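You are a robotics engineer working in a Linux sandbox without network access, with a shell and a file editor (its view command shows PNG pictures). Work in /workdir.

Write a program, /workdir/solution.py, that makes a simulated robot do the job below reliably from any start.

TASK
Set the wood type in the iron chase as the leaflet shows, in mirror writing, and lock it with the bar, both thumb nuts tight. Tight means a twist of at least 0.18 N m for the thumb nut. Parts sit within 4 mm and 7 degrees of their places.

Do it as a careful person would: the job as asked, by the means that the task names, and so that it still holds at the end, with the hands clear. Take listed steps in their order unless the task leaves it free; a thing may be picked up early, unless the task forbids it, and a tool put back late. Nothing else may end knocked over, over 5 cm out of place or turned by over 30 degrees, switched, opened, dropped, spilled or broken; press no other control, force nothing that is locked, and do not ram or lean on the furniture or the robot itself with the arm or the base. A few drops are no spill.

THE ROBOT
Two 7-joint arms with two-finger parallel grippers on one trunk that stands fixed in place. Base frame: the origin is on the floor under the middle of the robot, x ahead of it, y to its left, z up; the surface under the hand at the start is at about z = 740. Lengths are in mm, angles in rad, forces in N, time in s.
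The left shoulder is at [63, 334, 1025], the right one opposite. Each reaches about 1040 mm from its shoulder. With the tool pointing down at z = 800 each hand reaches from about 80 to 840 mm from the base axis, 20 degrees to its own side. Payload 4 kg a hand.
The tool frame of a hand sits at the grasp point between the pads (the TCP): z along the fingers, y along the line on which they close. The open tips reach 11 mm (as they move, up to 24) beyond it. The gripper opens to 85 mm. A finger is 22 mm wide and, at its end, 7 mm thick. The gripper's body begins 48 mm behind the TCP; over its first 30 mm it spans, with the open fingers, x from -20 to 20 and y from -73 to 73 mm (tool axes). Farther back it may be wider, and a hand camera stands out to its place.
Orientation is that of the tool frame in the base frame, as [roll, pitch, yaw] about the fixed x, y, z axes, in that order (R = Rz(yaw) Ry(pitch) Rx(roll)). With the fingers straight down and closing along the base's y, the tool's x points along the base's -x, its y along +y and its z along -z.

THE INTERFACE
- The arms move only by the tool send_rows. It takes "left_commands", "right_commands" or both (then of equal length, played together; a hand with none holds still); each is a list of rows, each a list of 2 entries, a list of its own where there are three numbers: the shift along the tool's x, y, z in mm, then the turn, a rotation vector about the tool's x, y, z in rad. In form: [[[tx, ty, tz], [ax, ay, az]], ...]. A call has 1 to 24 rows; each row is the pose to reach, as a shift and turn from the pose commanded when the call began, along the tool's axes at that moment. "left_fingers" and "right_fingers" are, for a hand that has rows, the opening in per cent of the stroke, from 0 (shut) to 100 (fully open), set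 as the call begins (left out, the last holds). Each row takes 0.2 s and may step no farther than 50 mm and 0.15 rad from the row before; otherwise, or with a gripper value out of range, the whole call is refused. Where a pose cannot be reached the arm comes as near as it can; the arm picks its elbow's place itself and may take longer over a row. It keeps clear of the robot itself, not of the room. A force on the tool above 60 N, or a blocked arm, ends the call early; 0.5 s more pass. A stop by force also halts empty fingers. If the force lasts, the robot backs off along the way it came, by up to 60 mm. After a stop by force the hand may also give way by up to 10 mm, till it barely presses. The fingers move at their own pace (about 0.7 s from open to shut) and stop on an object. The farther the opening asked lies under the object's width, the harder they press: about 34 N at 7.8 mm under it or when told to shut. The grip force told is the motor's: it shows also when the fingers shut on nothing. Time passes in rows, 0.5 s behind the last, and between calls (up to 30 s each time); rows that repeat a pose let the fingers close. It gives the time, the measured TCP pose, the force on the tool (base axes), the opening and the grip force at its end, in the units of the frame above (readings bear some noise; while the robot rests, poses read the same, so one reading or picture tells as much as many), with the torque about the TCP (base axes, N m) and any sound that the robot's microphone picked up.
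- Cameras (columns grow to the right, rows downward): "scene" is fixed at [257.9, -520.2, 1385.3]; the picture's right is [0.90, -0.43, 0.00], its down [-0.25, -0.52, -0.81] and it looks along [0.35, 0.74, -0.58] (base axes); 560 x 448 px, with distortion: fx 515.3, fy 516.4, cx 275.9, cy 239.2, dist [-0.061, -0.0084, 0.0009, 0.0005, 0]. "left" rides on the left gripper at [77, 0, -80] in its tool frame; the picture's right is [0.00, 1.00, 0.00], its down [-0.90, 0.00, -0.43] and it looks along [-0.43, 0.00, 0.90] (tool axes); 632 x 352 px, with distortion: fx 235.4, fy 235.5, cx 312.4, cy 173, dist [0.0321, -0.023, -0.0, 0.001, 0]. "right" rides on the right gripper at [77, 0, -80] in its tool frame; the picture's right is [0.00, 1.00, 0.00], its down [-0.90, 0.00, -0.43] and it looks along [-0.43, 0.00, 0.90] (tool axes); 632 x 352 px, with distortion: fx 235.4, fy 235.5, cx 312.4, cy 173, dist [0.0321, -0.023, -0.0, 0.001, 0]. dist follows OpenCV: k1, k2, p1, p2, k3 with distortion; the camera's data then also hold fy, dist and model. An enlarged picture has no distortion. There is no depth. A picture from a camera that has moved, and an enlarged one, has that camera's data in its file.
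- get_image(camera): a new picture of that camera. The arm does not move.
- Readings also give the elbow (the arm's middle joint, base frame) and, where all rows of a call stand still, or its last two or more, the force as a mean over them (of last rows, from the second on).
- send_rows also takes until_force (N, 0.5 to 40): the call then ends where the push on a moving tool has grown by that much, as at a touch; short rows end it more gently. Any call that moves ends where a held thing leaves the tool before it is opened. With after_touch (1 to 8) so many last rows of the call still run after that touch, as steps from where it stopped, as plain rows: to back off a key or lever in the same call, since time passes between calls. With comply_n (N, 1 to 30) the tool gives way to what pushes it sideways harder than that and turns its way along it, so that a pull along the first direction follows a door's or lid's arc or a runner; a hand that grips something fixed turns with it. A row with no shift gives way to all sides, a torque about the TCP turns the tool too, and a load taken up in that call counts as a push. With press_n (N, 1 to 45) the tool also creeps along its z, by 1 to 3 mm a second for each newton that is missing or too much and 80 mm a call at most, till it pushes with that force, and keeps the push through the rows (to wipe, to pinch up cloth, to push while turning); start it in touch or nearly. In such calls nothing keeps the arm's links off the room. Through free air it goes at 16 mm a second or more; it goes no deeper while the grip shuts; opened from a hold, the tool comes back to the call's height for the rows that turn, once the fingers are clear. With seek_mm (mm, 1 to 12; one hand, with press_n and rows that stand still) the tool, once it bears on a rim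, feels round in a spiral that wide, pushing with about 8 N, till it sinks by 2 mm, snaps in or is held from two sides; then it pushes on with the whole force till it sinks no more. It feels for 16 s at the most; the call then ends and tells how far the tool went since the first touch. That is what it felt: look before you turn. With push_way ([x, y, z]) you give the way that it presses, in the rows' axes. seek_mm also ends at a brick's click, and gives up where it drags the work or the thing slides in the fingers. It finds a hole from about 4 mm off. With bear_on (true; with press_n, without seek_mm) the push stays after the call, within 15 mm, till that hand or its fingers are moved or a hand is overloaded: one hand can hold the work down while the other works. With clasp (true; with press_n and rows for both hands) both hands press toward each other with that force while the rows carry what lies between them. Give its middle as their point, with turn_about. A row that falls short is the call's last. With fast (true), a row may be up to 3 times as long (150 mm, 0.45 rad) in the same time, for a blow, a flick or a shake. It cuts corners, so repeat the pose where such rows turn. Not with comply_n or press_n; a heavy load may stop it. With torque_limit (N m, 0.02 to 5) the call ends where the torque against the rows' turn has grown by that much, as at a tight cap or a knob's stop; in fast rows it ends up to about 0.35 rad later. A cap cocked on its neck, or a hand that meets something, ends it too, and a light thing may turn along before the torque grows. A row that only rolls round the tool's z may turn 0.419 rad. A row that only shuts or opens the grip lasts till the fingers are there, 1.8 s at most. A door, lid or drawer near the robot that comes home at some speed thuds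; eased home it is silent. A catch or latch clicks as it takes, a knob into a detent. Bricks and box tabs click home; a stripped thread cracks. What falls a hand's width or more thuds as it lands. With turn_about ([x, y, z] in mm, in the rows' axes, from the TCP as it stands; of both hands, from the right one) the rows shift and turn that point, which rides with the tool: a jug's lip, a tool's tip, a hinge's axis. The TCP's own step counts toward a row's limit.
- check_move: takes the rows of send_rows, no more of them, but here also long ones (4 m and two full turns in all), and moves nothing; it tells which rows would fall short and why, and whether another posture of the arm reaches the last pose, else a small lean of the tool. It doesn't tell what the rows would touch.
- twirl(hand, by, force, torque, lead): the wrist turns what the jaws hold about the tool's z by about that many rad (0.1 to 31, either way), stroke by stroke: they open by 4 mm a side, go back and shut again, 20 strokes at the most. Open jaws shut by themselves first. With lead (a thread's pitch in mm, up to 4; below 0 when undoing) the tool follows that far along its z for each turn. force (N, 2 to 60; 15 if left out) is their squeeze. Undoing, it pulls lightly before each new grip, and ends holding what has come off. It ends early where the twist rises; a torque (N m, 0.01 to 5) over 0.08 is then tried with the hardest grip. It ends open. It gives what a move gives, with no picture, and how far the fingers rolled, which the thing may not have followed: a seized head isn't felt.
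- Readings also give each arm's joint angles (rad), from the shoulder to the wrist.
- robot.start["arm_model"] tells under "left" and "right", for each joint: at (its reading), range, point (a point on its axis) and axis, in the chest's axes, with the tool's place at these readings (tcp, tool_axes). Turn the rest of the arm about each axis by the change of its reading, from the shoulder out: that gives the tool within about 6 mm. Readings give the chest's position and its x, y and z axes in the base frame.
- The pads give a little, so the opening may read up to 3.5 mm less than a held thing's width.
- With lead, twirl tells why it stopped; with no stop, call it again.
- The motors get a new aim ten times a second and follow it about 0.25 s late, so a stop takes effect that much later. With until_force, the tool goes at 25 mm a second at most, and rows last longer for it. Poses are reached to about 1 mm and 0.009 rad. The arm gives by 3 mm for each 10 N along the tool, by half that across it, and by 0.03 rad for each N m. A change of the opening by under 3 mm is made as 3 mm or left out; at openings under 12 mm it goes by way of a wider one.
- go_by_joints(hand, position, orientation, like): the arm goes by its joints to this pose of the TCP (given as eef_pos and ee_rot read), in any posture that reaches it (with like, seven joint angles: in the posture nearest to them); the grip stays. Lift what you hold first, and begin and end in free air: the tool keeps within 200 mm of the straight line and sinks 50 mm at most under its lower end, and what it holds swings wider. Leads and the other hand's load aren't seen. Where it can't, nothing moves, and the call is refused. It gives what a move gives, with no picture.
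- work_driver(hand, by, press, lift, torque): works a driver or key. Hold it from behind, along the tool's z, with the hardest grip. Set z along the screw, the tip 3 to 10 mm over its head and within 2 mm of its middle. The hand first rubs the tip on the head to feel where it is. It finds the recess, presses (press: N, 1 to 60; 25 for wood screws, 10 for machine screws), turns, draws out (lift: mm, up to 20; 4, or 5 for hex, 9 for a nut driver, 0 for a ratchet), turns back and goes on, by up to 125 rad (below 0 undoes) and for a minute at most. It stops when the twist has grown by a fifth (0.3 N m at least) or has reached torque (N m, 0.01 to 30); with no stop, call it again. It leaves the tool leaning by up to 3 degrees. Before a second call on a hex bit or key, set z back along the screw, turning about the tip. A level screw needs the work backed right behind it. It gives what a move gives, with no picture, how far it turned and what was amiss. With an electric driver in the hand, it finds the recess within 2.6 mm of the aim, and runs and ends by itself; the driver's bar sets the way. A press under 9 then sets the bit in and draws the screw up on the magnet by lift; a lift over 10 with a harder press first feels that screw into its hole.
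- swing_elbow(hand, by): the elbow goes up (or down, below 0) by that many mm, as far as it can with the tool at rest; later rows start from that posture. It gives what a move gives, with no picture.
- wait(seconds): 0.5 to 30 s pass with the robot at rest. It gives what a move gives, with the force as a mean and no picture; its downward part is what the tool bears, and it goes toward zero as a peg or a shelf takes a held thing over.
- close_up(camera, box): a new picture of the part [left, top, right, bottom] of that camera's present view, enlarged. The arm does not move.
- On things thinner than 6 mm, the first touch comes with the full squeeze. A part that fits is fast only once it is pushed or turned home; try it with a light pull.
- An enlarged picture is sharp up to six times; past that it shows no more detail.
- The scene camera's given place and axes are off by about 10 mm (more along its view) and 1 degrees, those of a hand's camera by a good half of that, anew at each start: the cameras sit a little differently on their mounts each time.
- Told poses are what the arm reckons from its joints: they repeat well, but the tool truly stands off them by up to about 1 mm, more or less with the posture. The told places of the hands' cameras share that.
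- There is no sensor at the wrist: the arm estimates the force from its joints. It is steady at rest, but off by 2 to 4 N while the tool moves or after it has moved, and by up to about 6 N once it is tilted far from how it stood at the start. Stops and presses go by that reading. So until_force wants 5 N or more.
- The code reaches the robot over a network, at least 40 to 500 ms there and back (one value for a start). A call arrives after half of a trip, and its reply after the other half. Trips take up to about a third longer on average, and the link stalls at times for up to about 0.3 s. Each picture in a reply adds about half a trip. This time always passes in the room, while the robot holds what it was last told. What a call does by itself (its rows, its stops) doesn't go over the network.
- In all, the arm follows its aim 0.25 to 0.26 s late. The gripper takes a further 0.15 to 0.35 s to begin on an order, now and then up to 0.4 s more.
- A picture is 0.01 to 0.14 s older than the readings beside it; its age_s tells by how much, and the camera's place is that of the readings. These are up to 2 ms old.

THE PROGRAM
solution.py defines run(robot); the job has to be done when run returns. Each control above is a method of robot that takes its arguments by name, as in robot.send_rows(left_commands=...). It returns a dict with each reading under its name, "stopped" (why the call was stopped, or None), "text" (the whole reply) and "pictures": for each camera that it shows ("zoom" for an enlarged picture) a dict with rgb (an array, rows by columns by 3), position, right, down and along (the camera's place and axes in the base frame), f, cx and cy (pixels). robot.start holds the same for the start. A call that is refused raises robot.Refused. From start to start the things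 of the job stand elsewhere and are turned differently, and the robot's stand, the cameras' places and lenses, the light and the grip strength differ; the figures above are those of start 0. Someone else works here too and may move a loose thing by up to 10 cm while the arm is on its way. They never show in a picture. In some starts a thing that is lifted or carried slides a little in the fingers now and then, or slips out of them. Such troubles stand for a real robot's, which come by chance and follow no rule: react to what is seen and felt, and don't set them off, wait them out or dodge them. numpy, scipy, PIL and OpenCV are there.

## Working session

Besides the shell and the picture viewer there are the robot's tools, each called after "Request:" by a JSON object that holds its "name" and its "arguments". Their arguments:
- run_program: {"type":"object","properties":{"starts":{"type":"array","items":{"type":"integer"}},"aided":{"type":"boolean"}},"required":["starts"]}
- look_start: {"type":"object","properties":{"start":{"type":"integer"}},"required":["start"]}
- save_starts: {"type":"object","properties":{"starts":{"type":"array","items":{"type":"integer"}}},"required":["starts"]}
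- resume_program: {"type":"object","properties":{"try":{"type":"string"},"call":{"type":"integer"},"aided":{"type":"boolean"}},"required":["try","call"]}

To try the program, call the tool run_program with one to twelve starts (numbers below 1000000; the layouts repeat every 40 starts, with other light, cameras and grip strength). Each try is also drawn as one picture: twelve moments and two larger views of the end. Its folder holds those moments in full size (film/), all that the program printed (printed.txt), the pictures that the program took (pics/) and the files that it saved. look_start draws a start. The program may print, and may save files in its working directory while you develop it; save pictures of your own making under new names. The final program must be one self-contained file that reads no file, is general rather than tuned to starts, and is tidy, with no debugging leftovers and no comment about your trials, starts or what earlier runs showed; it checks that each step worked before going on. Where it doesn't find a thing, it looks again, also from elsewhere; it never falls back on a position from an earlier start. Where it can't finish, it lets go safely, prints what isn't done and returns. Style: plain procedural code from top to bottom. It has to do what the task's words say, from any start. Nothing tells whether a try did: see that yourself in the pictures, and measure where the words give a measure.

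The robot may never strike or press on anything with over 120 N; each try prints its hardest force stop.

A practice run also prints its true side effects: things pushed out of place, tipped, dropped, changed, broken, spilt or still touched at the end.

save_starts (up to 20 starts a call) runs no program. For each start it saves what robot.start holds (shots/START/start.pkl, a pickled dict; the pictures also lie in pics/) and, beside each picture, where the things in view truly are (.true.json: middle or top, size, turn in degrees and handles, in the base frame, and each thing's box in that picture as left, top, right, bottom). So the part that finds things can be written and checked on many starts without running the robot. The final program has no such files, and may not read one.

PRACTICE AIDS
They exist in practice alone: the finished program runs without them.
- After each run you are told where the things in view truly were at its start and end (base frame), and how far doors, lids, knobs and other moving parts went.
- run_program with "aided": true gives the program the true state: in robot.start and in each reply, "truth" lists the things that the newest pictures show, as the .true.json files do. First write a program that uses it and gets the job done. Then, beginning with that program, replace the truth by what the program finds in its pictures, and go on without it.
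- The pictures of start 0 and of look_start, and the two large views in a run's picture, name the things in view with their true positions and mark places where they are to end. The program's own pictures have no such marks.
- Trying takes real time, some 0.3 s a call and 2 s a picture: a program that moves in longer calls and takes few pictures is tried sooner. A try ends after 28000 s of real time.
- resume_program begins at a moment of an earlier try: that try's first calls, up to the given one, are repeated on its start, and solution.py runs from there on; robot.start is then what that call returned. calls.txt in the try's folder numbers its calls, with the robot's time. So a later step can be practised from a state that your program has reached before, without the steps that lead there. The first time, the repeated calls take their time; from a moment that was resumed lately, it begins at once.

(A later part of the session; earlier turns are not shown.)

```bash
cd /workdir && ls dev && wc -l dev/p*.py && cat dev/p1.py dev/p2.py
```

```text
base0.py
build.sh
cal0.pkl
collect.py
dbg.py
ed.py
fit0.py
fit1.py
fit2.py
kin0.py
log.py
look.py
mont.py
off.py
old_tail.py
p1.py
p2.py
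p3.py
p4.py
p5.py
p6.py
p7.py
p8.py
p9.py
t1.py
t2.py
t3.py
t4.py
t5.py
v1.py
v2.py
x_el.py
x_pull.py
x_tw.py
   79 dev/p1.py
  120 dev/p2.py
  140 dev/p3.py
  142 dev/p4.py
  110 dev/p5.py
  149 dev/p6.py
  259 dev/p7.py
  159 dev/p8.py
  477 dev/p9.py
 1635 total
"""Set THANK / YOU in mirror writing in the iron chase and lock it with the bar and nuts.

Lengths are in mm, angles in rad, poses are 4 x 4 matrices in the base frame.
"""
from functools import lru_cache
from itertools import product
from types import SimpleNamespace as Record

import cv2
import numpy as np
from numpy.lib.stride_tricks import sliding_window_view
from scipy.ndimage import distance_transform_edt
from scipy.spatial.transform import Rotation

DEG = np.pi / 180
X, Y, Z = np.eye(3)


class Unfinished(Exception):
    """The job cannot be carried on."""


# ---------------------------------------------------------------- poses

def unit(v):
    return v / np.maximum(np.linalg.norm(v, axis=-1, keepdims=True), 1e-9)


def wrap(angle):
    return (angle + np.pi) % (2 * np.pi) - np.pi


def turn(vector):
    """The pose that turns by this rotation vector."""
    pose = np.eye(4)
    pose[:3, :3] = cv2.Rodrigues(np.asarray(vector, float))[0]
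    return pose


def shift(vector):
    pose = np.eye(4)
    pose[:3, 3] = vector
    return pose


def inverse(pose):
    return np.linalg.inv(pose)


def apply(pose, points):
    return np.asarray(points) @ pose[:3, :3].T + pose[:3, 3]


def rotation_vector(pose):
    return Rotation.from_matrix(pose[:3, :3]).as_rotvec()


def heading(vector):
    return np.arctan2(vector[1], vector[0])


def direction(angle):
    return np.array([np.cos(angle), np.sin(angle), 0.0])


def swing(start, end):
    """The rotation vector of the shortest turn from one unit vector to another."""
    axis = np.cross(start, end)
    return unit(axis) * np.arctan2(np.linalg.norm(axis), start @ end)


def flat_pose(point, yaw):
    return shift(point) @ turn(Z * yaw)


def nudge(values):
    """A small change of pose; turns are given as the way they move a point 50 mm out."""
    return shift(values[:3]) @ turn(values[3:6] / 50)


# ---------------------------------------------------------------- the arms

UPPER_ARM, FOREARM, HAND_LENGTH = 420.8, 314.4, 309.5
REACH = 722                      # shoulder to wrist, with the elbow still a little bent
WRIST_ROLL = 2.88
SHOULDER = {"left": np.array([60.0, 330, 1025]), "right": np.array([60.0, -330, 1025])}
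JOINT_SIGNS = {"left": np.array([-1, 1, 1, 1, 1, 1, 1]), "right": np.array([1, 1, -1, 1, -1, 1, -1])}
FINGERS_DOWN = turn(Y * np.pi)
STROKE = 85.0


def wrist_offset(hand, tool):
    return tool[:3, 3] - HAND_LENGTH * tool[:3, 2] - SHOULDER[hand]


def joint_angles(hand, tool):
    """The joint angles for a tool pose, with the elbow up."""
    arm = wrist_offset(hand, tool)
    span = np.linalg.norm(arm)
    elbow = np.arccos(np.clip((span ** 2 - UPPER_ARM ** 2 - FOREARM ** 2) / (2 * UPPER_ARM * FOREARM), -1, 0.99))
    lean = np.arccos(arm[2] / span) - np.arctan2(FOREARM * np.sin(elbow), UPPER_ARM + FOREARM * np.cos(elbow))
    rest = (turn(Z * heading(arm)) @ turn(Y * (lean + elbow))).T @ tool
    wrist = [np.arctan2(rest[1, 2], rest[0, 2]), np.arccos(rest[2, 2]), np.arctan2(-rest[2, 1], rest[2, 0])]
    return JOINT_SIGNS[hand] * np.array([heading(arm), lean, 0, elbow] + wrist)


def strain(hand, tool):
    """How near a pose is to the arm's limits: 0 is at ease, infinite out of reach."""
    span = np.linalg.norm(wrist_offset(hand, tool))
    if not 270 < span < REACH:
        return np.inf
    sideways, bend, roll = abs(joint_angles(hand, tool)[4:])
    if sideways > 1.3 or not 0.25 < bend < 1.95 or roll > WRIST_ROLL:
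        return np.inf
    return max(0, 1 - (REACH - span) / 25) + max(0, 1 - (WRIST_ROLL - roll) / 0.4)


def command(cell, control, **arguments):
    cell.reading = getattr(cell.robot, control)(**arguments)
    return cell.reading


def tool_pose(cell, hand):
    pose = shift(cell.reading[hand + "_eef_pos"])
    pose[:3, :3] = Rotation.from_euler("xyz", cell.reading[hand + "_ee_rot"]).as_matrix()
    return pose


def opening(cell, hand):
    return cell.reading[hand + "_gripper_width"]


def follow(cell, hand, poses, **options):
    """Send the tool through poses. Tells why it stopped early, or None."""
    for first in range(0, len(poses), 20):
        leg, start = poses[first:first + 20], cell.aim[hand]
        steps = [inverse(start) @ pose for pose in leg]
        rows = [[step[:3, 3].tolist(), rotation_vector(step).tolist()] for step in steps]
        stopped = command(cell, "send_rows", **{hand + "_commands": rows}, **options)["stopped"]
        if stopped or "press_n" in options:
            cell.aim[hand] = tool_pose(cell, hand)
            return stopped
        cell.aim[hand] = leg[-1]
    return None


def line(start, end, step):
    """Poses along the straight way from start to end."""
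    way, spin = end[:3, 3] - start[:3, 3], rotation_vector(inverse(start) @ end)
    count = int(max(np.linalg.norm(way) / step, np.linalg.norm(spin) / 0.12)) + 1
    return [shift(way * share) @ start @ turn(spin * share) for share in np.arange(1, count + 1) / count]


def move(cell, hand, pose, step=25, **options):
    return follow(cell, hand, line(cell.aim[hand], pose, step), **options)


def move_by(cell, hand, way, step=25, **options):
    return move(cell, hand, shift(way) @ cell.aim[hand], step, **options)


def sweep(cell, hand, start, end):
    """Poses from start to end that turn the hand the way round that the wrist allows."""
    tilts = [swing(-Z, pose[:3, 2]) for pose in (start, end)]
    yaws = [heading(-(turn(-tilt) @ pose)[:3, 0]) for tilt, pose in zip(tilts, (start, end))]
    joints = JOINT_SIGNS[hand] * (joint_angles(hand, end) - cell.reading[hand + "_joint angles"])
    expected = joints[0] + joints[2] + joints[4] * 0.3 - joints[6]
    spin = expected + wrap(yaws[1] - yaws[0] - expected)
    way, lean = end[:3, 3] - start[:3, 3], tilts[1] - tilts[0]
    count = int(max(np.linalg.norm(way) / 40, (abs(spin) + np.linalg.norm(lean)) / 0.14)) + 1
    return [shift(start[:3, 3] + way * share) @ turn(tilts[0] + lean * share)
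            @ turn(Z * (yaws[0] + spin * share)) @ FINGERS_DOWN for share in np.arange(1, count + 1) / count]


def fingers(hand, width):
    """The option of a move that sets the fingers to a width."""
    return {hand + "_fingers": float(np.clip(width / STROKE * 100, 0, 100))}


def set_fingers(cell, hand, width):
    follow(cell, hand, [cell.aim[hand]], **fingers(hand, width))


def lag(cell, hand):
    """How far the tool is from its aim; a turn counts as at 100 mm out."""
    error = inverse(cell.aim[hand]) @ tool_pose(cell, hand)
    return max(np.linalg.norm(error[:3, 3]), 100 * np.linalg.norm(rotation_vector(error)))


def reset_posture(cell, hand):
    """Put the elbow back up and the tool on its aim."""
    pose = cell.aim[hand]
    try:
        command(cell, "go_by_joints", hand=hand, position=pose[:3, 3].tolist(), like=joint_angles(hand, pose).tolist(),
                orientation=Rotation.from_matrix(pose[:3, :3]).as_euler("xyz").tolist())
    except cell.robot.Refused:
        pass
    if lag(cell, hand) > 3:
        cell.aim[hand] = tool_pose(cell, hand)
```

```bash
cd /workdir && cat dev/p5.py dev/p8.py
```

```text
# ---------------------------------------------------------------- room to move

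TRAVEL_HEIGHT = 850.0
LEAFLET_LEAN, LEAFLET_SIZE = 32 * DEG, np.array([200.0, 420, 315])
NEIGHBOUR_HEIGHT = 26.0          # of the things right of the board, above its top
WALL_GAP = 425.0                 # from the board's middle to the wall on its left


@lru_cache(maxsize=64)
def gripper_points(width, play=0):
    """Points on the outside of the gripper, in the tool's frame; each finger may open by play."""
    tip, inner = finger_tip(width), width / 2 + play
    crank = 0.8 * (1 - 2 * inner / STROKE)
    knuckle = np.array([37 + 31.5 * np.cos(crank) + 4 * np.sin(crank), -86 + 33 * np.sin(crank)])
    link = np.linspace([inner + 32, tip - 51], knuckle, 4)
    finger = [([-11, width / 2, tip - 22], [11, inner + 7, tip], 5.5),
              ([-7, inner + 7, tip - 37], [7, inner + 13, tip - 6], 8),
              ([-14, inner, tip - 51], [14, inner + 30, tip - 37], 15)]
    body = [([-20, -42, -85], [20, 42, -48], 28), ([-53, -17, -122], [-30, 17, -85], 25),
            ([66, -13, -116], [100, 13, -83], 34), ([35, -45, -165], [80, 45, -135], 45),
            ([-42, -42, -250], [42, 42, -100], 50)]
    points = np.vstack([lattice(*piece) for piece in finger] + [np.c_[np.full(4, x), link] for x in (-16, 16)])
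    return np.vstack([points, points * [1, -1, 1]] + [lattice(*piece) for piece in body])


def finger_tip(width):
    """How far the tips reach beyond the TCP; they swing on an arc."""
    return np.sqrt(57.15 ** 2 - (width / 2 - 6.2) ** 2) - 33.5


def gaps(points, boxes):
    """The least distance from each set of points to any of the boxes, up to 100; below nought inside."""
    columns = np.ascontiguousarray(points.reshape(-1, 3).T, np.float32)
    least = np.full(columns.shape[1], 100, np.float32)
    for pose, size in boxes:
        into = np.float32(inverse(pose))
        outside = abs(into[:3, :3] @ columns + into[:3, 3:]) - np.float32(size)[:, None] / 2
        least = np.minimum(least, outside.max(axis=0))
    return least.reshape(points.shape[:-1]).min(axis=-1)


def corners(solids):
    return np.vstack([apply(pose, np.array(list(product((-0.5, 0.5), repeat=3))) * size) for pose, size in solids])


def solids(name, pose):
    return [(pose @ middle, size) for middle, size in SOLIDS[name]]


def shapes(parts):
    return [corners(solids(part.name, part.pose)) for part in parts]


def obstacles(cell, but=None):
    return cell.fixtures + [solid for part in cell.parts if part is not but for solid in solids(part.name, part.pose)]


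def travel(cell, hand, pose, load=np.zeros((0, 3)), **options):
    """Bring the tool and the points of its load to a pose, above all else. Tells why it stopped early, or None."""
    start, points = cell.aim[hand], np.vstack([gripper_points(STROKE / 2, STROKE / 4), load])
    for height in TRAVEL_HEIGHT + np.array([0, 30, 60, 100]):
        first, last = [shift(Z * max(0, height - end[2, 3])) @ end for end in (start, pose)]
        way = sweep(cell, hand, first, last)
        if gaps(np.array([apply(tool, points) for tool in way]), obstacles(cell)).min() > 12:
            break
    stopped = follow(cell, hand, (line(start, first, 25) if first[2, 3] > start[2, 3] else []) + way, **options)
    if stopped:
        return stopped
    if abs(cell.reading[hand + "_joint angles"][2]) > 0.35 or lag(cell, hand) > 3:
        reset_posture(cell, hand)
    return move(cell, hand, pose, 15) if np.linalg.norm(cell.aim[hand] - pose) > 0.01 else None


def park(cell, hand):
    """Put a hand out of the way, high up on its own side."""
    side = np.sign(SHOULDER[hand][1])
    travel(cell, hand, flat_pose([330, 360 * side, 1060], np.pi) @ FINGERS_DOWN)


def use_hand(cell, hand):
    if cell.hand != hand:
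        park(cell, cell.hand)
        cell.hand = hand


def sighting(cell, hand, point, offset):
    """A free tool pose from which the camera shows a point from about this offset, or None."""
    outward, options = unit((point - SHOULDER[hand]) * [1, 1, 0]), []
    for back, lean, roll in product((0, 30, 60, 100, 150), np.arange(0, 37, 12) * DEG, np.arange(-150, 151, 20) * DEG):
        tool = turn(np.cross(outward, Z) * lean) @ turn(Z * (heading(-outward) + roll)) @ FINGERS_DOWN
        tool = shift(point + offset - outward * back - (tool @ cell.mount[hand])[:3, 3]) @ tool
        ray = apply(inverse(tool @ cell.mount[hand]), point)
        across, down = ray[:2] / ray[2]
        if abs(across) < 0.9 and -0.5 < down < 0.02 and strain(hand, tool) < np.inf:
            twist = abs(joint_angles(hand, tool)[6] - cell.reading[hand + "_joint angles"][6])
            options.append((back / 30 + lean + 0.5 * abs(across) + abs(down + 0.3) + 0.15 * twist, tool))
    points, boxes = gripper_points(STROKE), obstacles(cell)
    options.sort(key=lambda option: option[0])
    return next((tool for _, tool in options if gaps(apply(tool, points), boxes) > 25), None)


def look(cell, hand, point, offset, zoom):
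    """Go and take a view of a point. Gives a list, empty where the arm cannot get there."""
    tool = sighting(cell, hand, point, offset)
    if tool is None:
        return []
    use_hand(cell, hand)
    return [] if travel(cell, hand, tool, **fingers(hand, STROKE)) else [take_view(cell, hand, point, zoom)]


# ---------------------------------------------------------------- choosing how to hold and where to put down

PLAY = 4.0                       # between an open finger and the part
LEAST_GAP = 1.5
STEEPEST = 55 * DEG
STROKE_TURN = 70 * DEG           # a nut must take this much turning before it is let go
SQUARELY = [np.eye(4)]
ASKEW = [shift(Z * 20) @ turn(axis * 10 * DEG) @ shift(-Z * 20) for axis in (X, -X, Z, -Z)]


def grasps_round(axis, middle, size, depths, offsets, cost=0):
    """Grasps on a box that close along an axis, from all round it: (tool in the part's frame, width, cost).

    The middle of the tips lies at a depth beyond the box's middle, and at an offset across the pads.
    """
    square, width, ways = np.eye(4), float(axis @ size), []
    square[:3, :3] = np.c_[np.roll(axis, -1), axis, np.roll(axis, 1)]
    face = np.array(list(product(np.linspace(-0.47, 0.47, 16), [0], np.linspace(-0.47, 0.47, 16))))
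    face = apply(square, face) * size + middle
    for angle, depth, offset in product(np.arange(0, 360, 10) * DEG, depths, offsets):
        tips = shift(middle) @ square @ turn(Y * angle) @ shift([offset, 0, depth])
        x, _, z = apply(inverse(tips), face).T
        touched = np.mean((abs(x) < 11) & (z < 0)) * np.prod(size) / width
        if touched > 55:
            ways += [(tips @ shift(-Z * finger_tip(width)) @ side, width, cost + 170 / touched + 0.03 * abs(offset))
                     for side in CUBE_TURNS[::2]]
    return ways


@lru_cache(maxsize=None)
def grasps(name):
    """All ways to hold a part, without those in which a finger would meet the part itself."""
    if name == "nut":
        head = np.array([14, 2 * NUT_RADIUS, HEAD_HEIGHT])
        ways = (grasps_round(Y, Z * (NUT_HEIGHT - HEAD_HEIGHT) / 2, head, (1, 3, 5), (0,))
                + grasps_round(Z, 0 * Z, np.array([12, 12, NUT_HEIGHT]), (1, 3, 5), (0,), 2))
    elif name == "bar":
        handle, sideways = Z * (PLATE[2] + HANDLE[2]) / 2, (-10, -8, -6, 0, 6, 8, 10)
        tongues = TONGUE + X * 2 * SLOT_Y
        ways = (grasps_round(Y, handle, HANDLE, (0, 2, 4), (0,))
                + grasps_round(X, handle, HANDLE, (-4, -2, 0, 2, 4), sideways)
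                + grasps_round(X, -Z * (PLATE[2] + TONGUE[2]) / 2, tongues, (0, 3), (-11, -9, 9, 11), 2)
                + [way for x in (-53, 53) for way in grasps_round(Z, X * x, np.r_[22, PLATE[1:]], (0, 3), (0,), 3)])
    else:
        size = np.array(SOLIDS[name][0][1])
        ways = [way for axis in (X, Y, Z)
                for way in grasps_round(axis, 0 * Z, size, (-6, -3.5, -1.5, 1.5), (-7, -3.5, 0, 3.5, 7))]
    tools, widths, costs = map(np.array, zip(*ways))
    free = hand_gaps(tools, widths + 2 * PLAY, 0, SOLIDS[name]) > LEAST_GAP
    return Record(tools=tools[free], widths=widths[free], costs=costs[free])


def hand_gaps(tools, widths, play, boxes):
    """How much room the gripper has at each of these poses."""
    room = np.zeros(len(tools))
    for width in set(widths):
        these = tools[widths == width]
        points = gripper_points(width, play) @ these[:, :3, :3].transpose(0, 2, 1) + these[:, None, :3, 3]
        room[widths == width] = gaps(points, boxes)
    return room


def about(pose, angle):
    """The turn about the upright line through a pose, clockwise from above."""
    return shift(pose[:3, 3]) @ turn(-Z * angle) @ shift(-pose[:3, 3])


def grasp_costs(cell, part, pose, stroke=0.0, skew=np.eye(4)):
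    """What it costs each hand to hold a part in this pose by each grasp, and to turn it by a stroke."""
    ways = grasps(part.name)
    boxes = [box for box in obstacles(cell, part) if gaps(pose[None, :3, 3], [box]) < 99]
    tools = pose @ ways.tools @ skew
    tilts = np.arccos(np.clip(-tools[:, 2, 2], -1, 1))
    usable = np.flatnonzero(tilts < STEEPEST)
    room = hand_gaps(tools[usable], ways.widths[usable], PLAY, boxes + cell.fixtures[2:5])
    costs = np.full((len(cell.hands), len(tools)), np.inf)
    for index, gap in zip(usable[room > LEAST_GAP], room[room > LEAST_GAP]):
        base = ways.costs[index] + (tilts[index] / (30 * DEG)) ** 2 + 0.3 * max(0, 4.5 - gap) + 0.05 * max(0, 10 - gap)
        costs[:, index] = [base + max(strain(hand, about(pose, angle) @ tools[index]) for angle in {0, stroke / 2, stroke})
                           + (hand != "left") for hand in cell.hands]
    return costs


def alike(name, pose):
    """The poses in which a part looks the same."""
    return [pose @ spin for spin in yawed([np.eye(4)], 360, {"nut": 15, "bar": 180, "H": 180, "N": 180, "O": 180}.get(name, 360))]


def free_spots(cell, part):
    """Level, uncluttered places in front of the robot, the best first."""
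    radius, boxes, spots = np.linalg.norm(corners(SOLIDS[part.name]), axis=1).max(), obstacles(cell, part)[2:], []
    for x, y in product(range(380, 601, 15), range(-120, 361, 15)):
        heights = floor_heights(cell, np.array([x, y, 0]), min(radius + 12, 50))
        point = np.array([x, y, heights[0]])
        room = min(gaps(point[None] + Z * 8, boxes), radius + 55) - radius
        if len(heights) == 1 and heights[0] < TABLE + BOARD[2] + 1 and room > 0:
            spots.append((room - 0.05 * np.hypot(x - 480, y - 70), point))
    chosen = []
    for _, point in sorted(spots, key=lambda spot: -spot[0]):
        if all(np.linalg.norm(point - other) > 70 for other in chosen):
            chosen.append(point)
    return chosen[:3]


def rests(cell, part, spot):
    """The poses in which a part can be put down on a spot, with nothing else under it."""
    faces = {"nut": [FACE_UP[0], FACE_UP[3]], "bar": FACE_UP[:3]}.get(part.name, FACE_UP[:5])
    poses = [resting(part.name, attitude, spot, spot[2]) for attitude in yawed(faces, 360, 45)]
    points = np.vstack([apply(middle, lattice(-np.array(size) / 2, np.array(size) / 2, 10))
                        for middle, size in SOLIDS[part.name]])
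    boxes = obstacles(cell, part)[1 if spot[2] == TABLE else 2:]
    return [pose for pose in poses if gaps(apply(pose, points) * [1, 1, 0] + Z * (spot[2] + 4), boxes) > 5]


def plan(cell, part, goal, skews=SQUARELY):
    """The first of the cheapest chain of moves that brings a part to its goal, or None.

    With no goal the part is to end upright on a free spot. A move has one hand and one grasp.
    """
    sources = list(product(alike(part.name, part.pose), skews))
    leaving = np.array([grasp_costs(cell, part, pose, skew=skew) for pose, skew in sources])
    if np.isinf(leaving).all():
        return None
    direct, ending = None, None
    if goal is not None:
        goals = alike(part.name, goal)
        ending = np.array([grasp_costs(cell, part, pose, STROKE_TURN * (part.name == "nut")) for pose in goals])
        direct = cheapest(part, sources, leaving, goals, ending, True)
    if direct and direct.cost < 9:
        return direct
    for spot in free_spots(cell, part):
        stops = rests(cell, part, spot)
        if not stops:
            continue
        holding = np.array([grasp_costs(cell, part, pose) for pose in stops])
        if goal is None:
            onward = np.array([0 if pose[2, 2] > 0.9 else np.inf for pose in stops])
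        else:
            onward = (holding + ending.min(axis=0)).min(axis=(1, 2)) + 2
        for _ in range(2):
            onward = np.minimum(onward, (holding + (holding + onward[:, None, None]).min(axis=0)).min(axis=(1, 2)) + 2)
        staged = cheapest(part, sources, leaving, stops, holding + onward[:, None, None], False)
        if staged:
            return direct if direct and direct.cost < staged.cost else staged
    return direct


def cheapest(part, sources, leaving, targets, arriving, final):
    """The cheapest single move from one of the sources to one of the targets, or None."""
    total = leaving.min(axis=0) + arriving.min(axis=0)
    hand, index = np.unravel_index(total.argmin(), total.shape)
    if total[hand, index] == np.inf:
        return None
    (source, skew), ways = sources[leaving[:, hand, index].argmin()], grasps(part.name)
    return Record(name=part.name, hand=list(SHOULDER)[hand], grasp=ways.tools[index], width=ways.widths[index],
                  source=source, skew=skew, target=targets[arriving[:, hand, index].argmin()], final=final,
                  cost=total[hand, index])
```

```bash
cd /workdir && cat dev/p9.py
```

```text
# ---------------------------------------------------------------- picking up and putting down

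TOUCH = 8                        # N


def forget(cell, part):
    cell.parts = [known for known in cell.parts if known is not part]


def still_there(views, part):
    return fit_pose(part.name, views, part.pose, [1.5, 1.5, 1, 0, 0, 1], [3, 2])[1] > 0.3


def find(cell, name):
    """The loose part of this name, or else a block that has yet to show its glyph. Looks again if there is none."""
    for offset in LOOKOUT_SHIFTS + [None]:
        for wanted in [name] + ["block"] * (name in GLYPHS):
            loose = [part for part in cell.parts if part.name == wanted and not part.in_place]
            if loose:
                return loose[-1]
        if offset is not None:
            views = overview(cell, offset)
            cell.parts = [part for part in cell.parts if part.in_place or still_there(views, part)]
            survey(cell, views)
    raise Unfinished(f"a part cannot be found: {name}")


def holds(cell, job):
    return max(1.2, job.width - 4.5) < opening(cell, job.hand) < job.width + 4.5


def back_off(cell, hand):
    """Draw the open fingers out along their length."""
    move(cell, hand, cell.aim[hand] @ shift(-Z * 25), 12)


def let_go(cell, job):
    set_fingers(cell, job.hand, job.width + 2 * PLAY)
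    back_off(cell, job.hand)


def grip(cell, part, job):
    """Look at a part once more and close the fingers on it. Tells whether it is between them."""
    hand, tool = job.hand, job.source @ job.grasp @ job.skew
    use_hand(cell, hand)
    stopped = travel(cell, hand, shift(Z * 15) @ tool @ shift(-Z * 25), **fingers(hand, job.width + 2 * PLAY))
    forget(cell, part)
    view = take_view(cell, hand, part.pose[:3, 3], 1.2 if part.name == "bar" else 2.5)
    pose, match = fit_pose(part.name, [view], job.source, [3, 3, 0.5, 0.5, 0.5, 2], [3, 2.2, 1.5, 1.2])
    LOG("pick", part.name, hand, pose[:3, 3] - job.source[:3, 3], match=match, view=(view, part.name, pose))
    if stopped or match < 0.3:
        return False
    job.source, tool = pose, pose @ job.grasp @ job.skew
    move(cell, hand, tool @ shift(-Z * 25), 15)
    if move(cell, hand, tool, 3, until_force=TOUCH):
        LOG("pick touched", cell.reading[hand + "_wrist_force"], tool_pose(cell, hand)[:3, 3] - tool[:3, 3])
        back_off(cell, hand)
        return False
    set_fingers(cell, hand, 0)
    if not holds(cell, job):
        LOG("pick missed", opening(cell, hand))
        let_go(cell, job)
        return False
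    return True


def pick(cell, part, job):
    """Grip a part and lift it. Tells whether it is in the hand."""
    if not grip(cell, part, job):
        return False
    if move_by(cell, job.hand, Z * 10, 2.5, until_force=2 * TOUCH):
        let_go(cell, job)
        return False
    move_by(cell, job.hand, Z * 30, 10)
    return holds(cell, job)


def carry(cell, job, pose):
    """Bring the held part to a pose. Tells whether it is still in the hand."""
    load = corners(solids(job.name, inverse(job.grasp)))
    for _ in range(2):
        if not travel(cell, job.hand, pose @ job.grasp, load) or not holds(cell, job):
            break
    return holds(cell, job)


def see_grip(cell, job):
    """Measure how the part sits in the fingers and correct the grasp. Gives the view, or None."""
    point = (tool_pose(cell, job.hand) @ inverse(job.grasp))[:3, 3]
    view = take_view(cell, job.hand, point, 1.2 if job.name == "bar" else 1.7)
    for slips in ([(0, 0, 0)], product((-5, 0, 5), (-4, 0, 4, 8), (-14, 0, 14))):
        starts = [view.tool @ shift([x, 0, 20 + z]) @ turn(Y * pitch * DEG) @ shift(-Z * 20) @ inverse(job.grasp)
                  for x, z, pitch in slips]
        pose, match = max((fit_pose(job.name, [view], start, [4, 0.6, 1.5, 0.6, 6, 0.6], [3, 2, 1.4, 1], view.tool)
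                           for start in starts), key=lambda fit: fit[1])
        if match > 0.5:
            break
    LOG("grip", job.name, apply(inverse(view.tool), pose[:3, 3]) - inverse(job.grasp)[:3, 3], rotation_vector(inverse(view.tool) @ pose @ job.grasp) / DEG, match=match, view=(view, job.name, pose))
    if match < 0.3:
        return None
    job.grasp = inverse(pose) @ view.tool
    return without(view, [corners(solids(job.name, pose))])


def see_chase(cell, view):
    """Correct the chase's pose from a close view. Tells whether it is there."""
    view = without(view, shapes([part for part in cell.parts if part.name != "bar"]))
    view = without(view, [corners([solid]) for part in cell.parts if part.name == "bar"
                          for solid in solids("bar", part.pose)])
    chase, match = fit_pose("chase", [view], cell.chase, [2, 2, 0, 0, 0, 0.5], [3.5, 2.2, 1.4, 1])
    LOG("chase", apply(inverse(cell.chase), chase[:3, 3]), wrap(heading(chase[:3, 0]) - heading(cell.chase[:3, 0])) / DEG, match=match, view=(view, "chase", chase))
    if match > 0.3:
        furnish(cell, cell.board, cell.leaflet, chase)
    return match > 0.3


def put_down(cell, job, pose):
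    """Put the held part on a free spot and see how it lies."""
    if carry(cell, job, shift(Z * 35) @ pose):
        see_grip(cell, job)
        if not move(cell, job.hand, shift(Z * 8) @ pose @ job.grasp, 5, until_force=TOUCH):
            move(cell, job.hand, pose @ job.grasp, 1.5, until_force=TOUCH - 2)
    let_go(cell, job)
    if job.name == "bar":
        inspect_bar(cell, pose)
    else:
        inspect(cell, pose[:3, 3])


def put_aside(cell, job):
    """Put the held part back where it came from, or on a free spot if that was on the chase."""
    pose = job.source
    if pose[2, 3] > cell.chase[2, 3]:
        spots = free_spots(cell, Record(name=job.name))
        if spots:
            pose = resting(job.name, turn(Z * heading(job.target[:3, 0])), spots[0], spots[0][2])
    put_down(cell, job, pose)


# ---------------------------------------------------------------- setting parts on the chase

def lower(cell, job, pose):
    """Lower the held part to a pose till it meets something. Tells how far above the pose it stays."""
    tool = pose @ job.grasp
    move(cell, job.hand, shift(Z * (cell.aim[job.hand][2, 3] - tool[2, 3] - 2)) @ tool, 3)
    stopped = move(cell, job.hand, tool, 1.5, until_force=TOUCH)
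    LOG("lower", tool_pose(cell, job.hand)[:3, 3] - tool[:3, 3], cell.reading[job.hand + "_wrist_force"], stopped)
    return tool_pose(cell, job.hand)[2, 3] - tool[2, 3]


def beside(cell, pose, offset):
    """A pose shifted along the chase's axes."""
    return shift(cell.chase[:3, :3] @ offset) @ pose


def seat_block(cell, job, goal):
    """Lower a block into its slot, short of its neighbour, and slide it home."""
    for across in (0, 0.7, -0.7, 1.4, -1.4):
        if lower(cell, job, beside(cell, goal, [-3.5, across, 0.6])) < 3:
            stopped = move_by(cell, job.hand, cell.chase[:3, 0] * 5.5, 0.8, until_force=TOUCH - 1)
            LOG("slide", apply(inverse(goal), (tool_pose(cell, job.hand) @ inverse(job.grasp))[:3, 3]), cell.reading[job.hand + "_wrist_force"], stopped)
            return holds(cell, job)
        move_by(cell, job.hand, Z * 6, 3)
        if not holds(cell, job):
            break
    return False


def seat_bar(cell, job, goal):
    """Lower the bar over the studs and into the slots."""
    for x, y in ((0, 0), (-1, 0), (1, 0), (0, 1.2), (0, -1.2)):
        if lower(cell, job, beside(cell, goal, [x, y, -1])) < 2.5:
            return holds(cell, job)
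        move(cell, job.hand, shift(Z * 15) @ goal @ job.grasp, 3)
        if not holds(cell, job):
            break
    return False


def seat_nut(cell, job, goal):
    """Set a nut on its stud and turn it till a light pull shows that the thread has taken."""
    hand = job.hand
    for x, y in ((0, 0), (1.2, 0), (-1.2, 0), (0, 1.2), (0, -1.2)):
        lower(cell, job, beside(cell, goal, [x, y, -2.5]))
        tool = tool_pose(cell, hand)
        screw(cell, hand, tool @ inverse(job.grasp), shift(-Z) @ tool, 90 * DEG)
        pressed = tool_pose(cell, hand)
        move_by(cell, hand, Z * (pressed[2, 3] - cell.aim[hand][2, 3] + 4), 1, until_force=TOUCH)
        risen = tool_pose(cell, hand)[2, 3] - pressed[2, 3]
        LOG("start", risen, opening(cell, hand), cell.reading[hand + "_wrist_force"])
        if not holds(cell, job):
            break
        if risen < 1.8:
            move(cell, hand, pressed, 2)
            return True
        move(cell, hand, shift(Z * 8) @ goal @ job.grasp)
    return False


def sits_right(view, name, goal):
    """Whether a view shows a part of this name in its place."""
    goal = max(alike(name, goal), key=lambda pose: pose[0, 0])
    pose, match = fit_pose(name, [view], goal, [3, 3, 2, 3, 3, 3], [3, 2, 1.4, 1])
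    error = inverse(goal) @ pose
    LOG("sits", name, error[:3, 3], rotation_vector(error) / DEG, match=match, view=(view, name, pose))
    if match < 0.3 or np.linalg.norm(error[:3, 3]) > 3 or np.linalg.norm(rotation_vector(error)) > 5 * DEG:
        return False
    return name not in GLYPHS or read_face([view], pose)[1] == name


def install(cell, job, place):
    """Put the held part in its place on the chase and check it. Tells whether it sits there."""
    name, hand, target = job.name, job.hand, inverse(cell.chase) @ job.target
    if not carry(cell, job, shift(Z * {"nut": 14, "bar": 26}.get(name, 28)) @ job.target):
        return False
    view = see_grip(cell, job)
    if view is None or not see_chase(cell, view):
        put_aside(cell, job)
        if view is not None:
            learn_bench(cell)
        return False
    seated = {"nut": seat_nut, "bar": seat_bar}.get(name, seat_block)(cell, job, cell.chase @ target)
    if not seated and holds(cell, job) and not move_by(cell, hand, Z * 30, 2, until_force=TOUCH):
        put_aside(cell, job)
        return False
    let_go(cell, job)
    goal = cell.chase @ place
    move_by(cell, hand, Z * 20, 10, **fingers(hand, 60))
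    views = [take_view(cell, hand, goal[:3, 3], 1.2 if name == "bar" else 2)]
    if not sits_right(views[0], name, goal):
        if name == "nut":
            return see_nut(cell, place) is not None
        views = close_views(cell, goal[:3, 3], 1.5 if name == "bar" else 3)
        if not any(sits_right(view, name, goal) for view in views):
            return False
    cell.parts.append(Record(name=name, pose=goal, in_place=True))
    return True


def clear_round(cell, part, pose, reach):
    """Move another loose part from within reach of a part in this pose to a free spot. Tells whether it tried."""
    boxes = solids(part.name, pose)
    others = [(gaps(corners(solids(other.name, other.pose)), boxes), other) for other in cell.parts
              if other is not part and not other.in_place]
    for gap, other in sorted(others, key=lambda entry: entry[0]):
        job = gap < reach and (plan(cell, other, None) or plan(cell, other, None, ASKEW))
        if job:
            LOG("clear", other.name, gap)
            if pick(cell, other, job):
                put_down(cell, job, job.target)
            return True
    return False


def set_part(cell, name, place):
    """Bring a part to its place in the chase's frame, by way of free spots where one move won't do it."""
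    for _ in range(16):
        part = find(cell, name)
        goal = cell.chase @ place if part.name == name else None
        if goal is not None and clear_round(cell, part, goal, 6):
            continue
        job = plan(cell, part, goal) or plan(cell, part, goal, ASKEW)
        LOG("plan", name, part.name, part.pose[:3, 3], job and (job.hand, job.final, round(float(job.cost), 1), float(job.width), round(np.arccos(-(job.target @ job.grasp)[2, 2]) / DEG)))
        if job is None:
            if not clear_round(cell, part, part.pose, 45):
                forget(cell, part)
        elif pick(cell, part, job):
            if not job.final:
                put_down(cell, job, job.target)
            elif install(cell, job, place):
                return
    raise Unfinished(f"a part would not go to its place: {name}")


# ---------------------------------------------------------------- the thumb nuts

THREAD_PITCH = 1.0
TIGHT, TWIST_LIMIT = 0.21, 0.5   # N m; the task asks for 0.18
FULL_STROKE = 150 * DEG


def room_to_turn(cell, hand, nut, tool, most):
    """How much of a clockwise turn about a nut the tool has room for, with the fingers open."""
    points, boxes, room = gripper_points(2 * NUT_RADIUS, PLAY), obstacles(cell), 0.0
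    for angle in np.linspace(0, most, 16)[1:]:
        pose = about(nut, angle) @ tool
        if strain(hand, pose) == np.inf or gaps(apply(pose, points), boxes) < 0.5:
            break
        room = angle
    return room


def circle_nut(cell, hand, nut, tool, most, lead=0.0, **options):
    """Turn the tool from a pose about a nut's axis. Gives the pose on that path where it ended, and the angle."""
    def turned(angle):
        return shift(-Z * lead * angle / (2 * np.pi)) @ about(nut, angle) @ tool

    room = room_to_turn(cell, hand, nut, tool, most)
    follow(cell, hand, [turned(angle) for angle in np.linspace(0, room, int(abs(room) / 0.13) + 2)[1:]], **options)
    angle = -rotation_vector(cell.aim[hand] @ inverse(tool))[2]
    return turned(angle), angle


def screw(cell, hand, nut, tool, most):
    return circle_nut(cell, hand, nut, tool, most, THREAD_PITCH, torque_limit=TWIST_LIMIT)


def bears_twist(cell, hand):
    """Try a nut between the open fingers with the wrist alone, which measures the twist well."""
    stopped = command(cell, "twirl", hand=hand, by=0.35, lead=THREAD_PITCH, torque=TIGHT)["stopped"]
    LOG("twirl", stopped and stopped[:60], [l for l in cell.reading["text"].split("\n") if "rolled" in l])
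    cell.aim[hand] = tool_pose(cell, hand)
    return "torque asked" in str(stopped)


def turns_left(cell, nut):
    return (nut[2, 3] - NUT_HEIGHT / 2 - cell.chase[2, 3] - PLATE[2]) / THREAD_PITCH


def run_down(cell, job):
    """Turn a gripped nut down stroke by stroke and let it go. Tells whether it bore the twist twice running."""
    hand, nut, tool = job.hand, job.source, cell.aim[job.hand]
    left, firm = max(0, turns_left(cell, nut)), 0
    while firm < 2 and left > -1.8:
        set_fingers(cell, hand, 0)
        if not holds(cell, job):
            break
        tool, angle = screw(cell, hand, nut, tool, 20 * DEG if firm else FULL_STROKE)
        LOG("stroke", angle / DEG, left, cell.reading[hand + "_wrist_force"], cell.reading[hand + "_eef_pos"], opening(cell, hand), cell.reading[hand + "_finger_force"], bool(cell.reading["stopped"]))
        left -= max(angle, 30 * DEG) / (2 * np.pi)
        may_be_down = left < 1.2 or cell.reading["stopped"]
        set_fingers(cell, hand, job.width + 2 * PLAY)
        tool, _ = circle_nut(cell, hand, nut, tool, -20 * DEG if firm else -FULL_STROKE)
        if may_be_down:
            firm = (firm + 1) * bears_twist(cell, hand)
            move(cell, hand, tool)
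    let_go(cell, job)
    return firm == 2


def see_nut(cell, place):
    """Look at a stud from three sides and note the nut on it. Gives the nut, or None."""
    top = cell.chase @ place
    cell.parts = [part for part in cell.parts if np.linalg.norm(part.pose[:3, 3] - top[:3, 3]) > 15]
    views = close_views(cell, top[:3, 3], 3)
    if len(views) < 2:
        return None
    nut = best_fit("nut", views, search("nut", views, top[:3, 3], [shift(-Z * depth) @ top for depth in range(7)], 10))
    LOG("see_nut", nut.pose[:3, 3] - top[:3, 3], np.arccos(nut.pose[2, 2]) / DEG, match=nut.match)
    if nut.match < 0.45 or nut.pose[2, 2] < np.cos(10 * DEG) or not on_stud(cell, nut.pose):
        return None
    nut.pose, nut.in_place = shift(nut.pose[:3, 3]), True
    cell.parts.append(nut)
    return nut


def turning_job(cell, nut):
    """The hand and grasp that can turn a nut all the way down its stud, or None."""
    poses, down = alike("nut", nut.pose), shift(-Z * THREAD_PITCH * (turns_left(cell, nut.pose) + 1))
    costs = np.array([grasp_costs(cell, nut, pose) + grasp_costs(cell, nut, down @ pose, STROKE_TURN) for pose in poses])
    return cheapest(nut, list(product(poses, SQUARELY)), costs, poses, costs, True)


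def tighten(cell, place):
    """Tighten the nut on a stud and see that it has come down on the bar."""
    twisted = False
    for _ in range(7):
        nut = see_nut(cell, place)
        if nut is None:
            learn_bench(cell)
            if see_nut(cell, place) is None:
                set_part(cell, "nut", place)
                twisted = False
        elif twisted and turns_left(cell, nut.pose) < 1.8:
            return
        else:
            job = turning_job(cell, nut)
            LOG("turning", job and (job.hand, round(float(job.cost), 1), round(np.arccos(-(job.target @ job.grasp)[2, 2]) / DEG)))
            twisted = job and grip(cell, nut, job) and run_down(cell, job)
    raise Unfinished("a thumb nut would not tighten")


# ---------------------------------------------------------------- the job

BAR_PLACE = flat_pose([STUDS[0, 0], 0, PLATE[2] / 2], QUARTER)
NUT_PLACES = [shift(stud + Z * (NUT_HEIGHT / 2 - 1)) for stud in STUDS]      # on the tips of the studs


def block_place(name):
    """Where a block belongs: in its line, with no gap from the closed end on."""
    y, names = next((y, names) for y, names in LINES.items() if name in names)
    x = SLOT_LENGTH / 2 - sum(WIDTH[other] for other in names[:names.index(name)]) - WIDTH[name] / 2
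    return shift([x, y, BLOCK_HEIGHT / 2 - SLOT_DEPTH])


def proofread(cell):
    """Look the set blocks over. Gives the names of those that no view shows in their places."""
    doubtful = list(GLYPHS)
    outward = heading(cell.chase[:3, 3] - SHOULDER["left"])
    for offset in [Z * 200] + [direction(outward + angle * DEG) * 70 + Z * 200 for angle in (180, 90, -90)]:
        for view in look(cell, "left", cell.chase[:3, 3], offset, 1.6):
            see_chase(cell, view)
            doubtful = [name for name in doubtful if not sits_right(view, name, cell.chase @ block_place(name))]
        if not doubtful:
            break
    return doubtful


def set_type(cell):
    """Fill both lines. From a block that is not right on, its line is set anew."""
    for _ in range(3):
        for names in LINES.values():
            for name in names:
                if not is_set(cell, name):
                    set_part(cell, name, block_place(name))
        if not proofread(cell):
            return
        learn_bench(cell)
        wrong = proofread(cell)
        cell.parts = [part for part in cell.parts if part.name not in wrong]
        for names, part in product(LINES.values(), cell.parts):
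            if part.name in names and set(names[:names.index(part.name)]) & set(wrong):
                part.in_place = False
    raise Unfinished("the type does not stay in its place")


def lock(cell):
    if not is_set(cell, "bar"):
        set_part(cell, "bar", BAR_PLACE)
    for place in NUT_PLACES:
        set_part(cell, "nut", place)
    for place in NUT_PLACES:
        tighten(cell, place)
        cell.tight += 1
    wrong = proofread(cell)
    if wrong:
        raise Unfinished("after locking, these blocks do not look right: " + ", ".join(wrong))


def withdraw(cell):
    """Set down what is still in the hand and take the hand away."""
    hand = cell.hand
    if cell.reading[hand + "_finger_force"] > 5 and opening(cell, hand) > 1.2:
        move_by(cell, hand, Z * (TABLE - cell.aim[hand][2, 3]), 4, until_force=TOUCH)
        set_fingers(cell, hand, opening(cell, hand) + 2 * PLAY)
        back_off(cell, hand)
    park(cell, hand)


def new_cell(robot):
    """All that is known of the robot and the bench."""
    cell = Record(robot=robot, reading=robot.start, hand="right", hands=list(SHOULDER), parts=[], tight=0)
    cell.aim = {hand: tool_pose(cell, hand) for hand in SHOULDER}
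    cell.lens = {hand: robot.start["pictures"][hand] for hand in SHOULDER}
    cell.told_mount = {hand: inverse(cell.aim[hand]) @ camera_pose(cell.lens[hand]) for hand in SHOULDER}
    cell.mount = dict(cell.told_mount)
    cell.fixtures = [(shift([600, 0, TABLE - 50]), (2000, 2000, 200))]
    return cell


def run(robot):
    cell = new_cell(robot)
    try:
        views = learn_bench(cell)
        if calibrate(cell, "right") is None:
            cell.hands.remove("right")
        survey(cell, views)
        LOG("survey", cell.hands, [(p.name, round(p.match, 2)) for p in cell.parts])
        set_type(cell)
        lock(cell)
        print("The type is set and locked, both thumb nuts tight.")
    except (Unfinished, robot.Refused) as trouble:
        missing = [name for name in [*WIDTH, "bar"] if not is_set(cell, name)]
        print(f"Not finished: {trouble}. Not set: {', '.join(missing) or 'none'}. Nuts tight: {cell.tight} of 2.")
    withdraw(cell)
```

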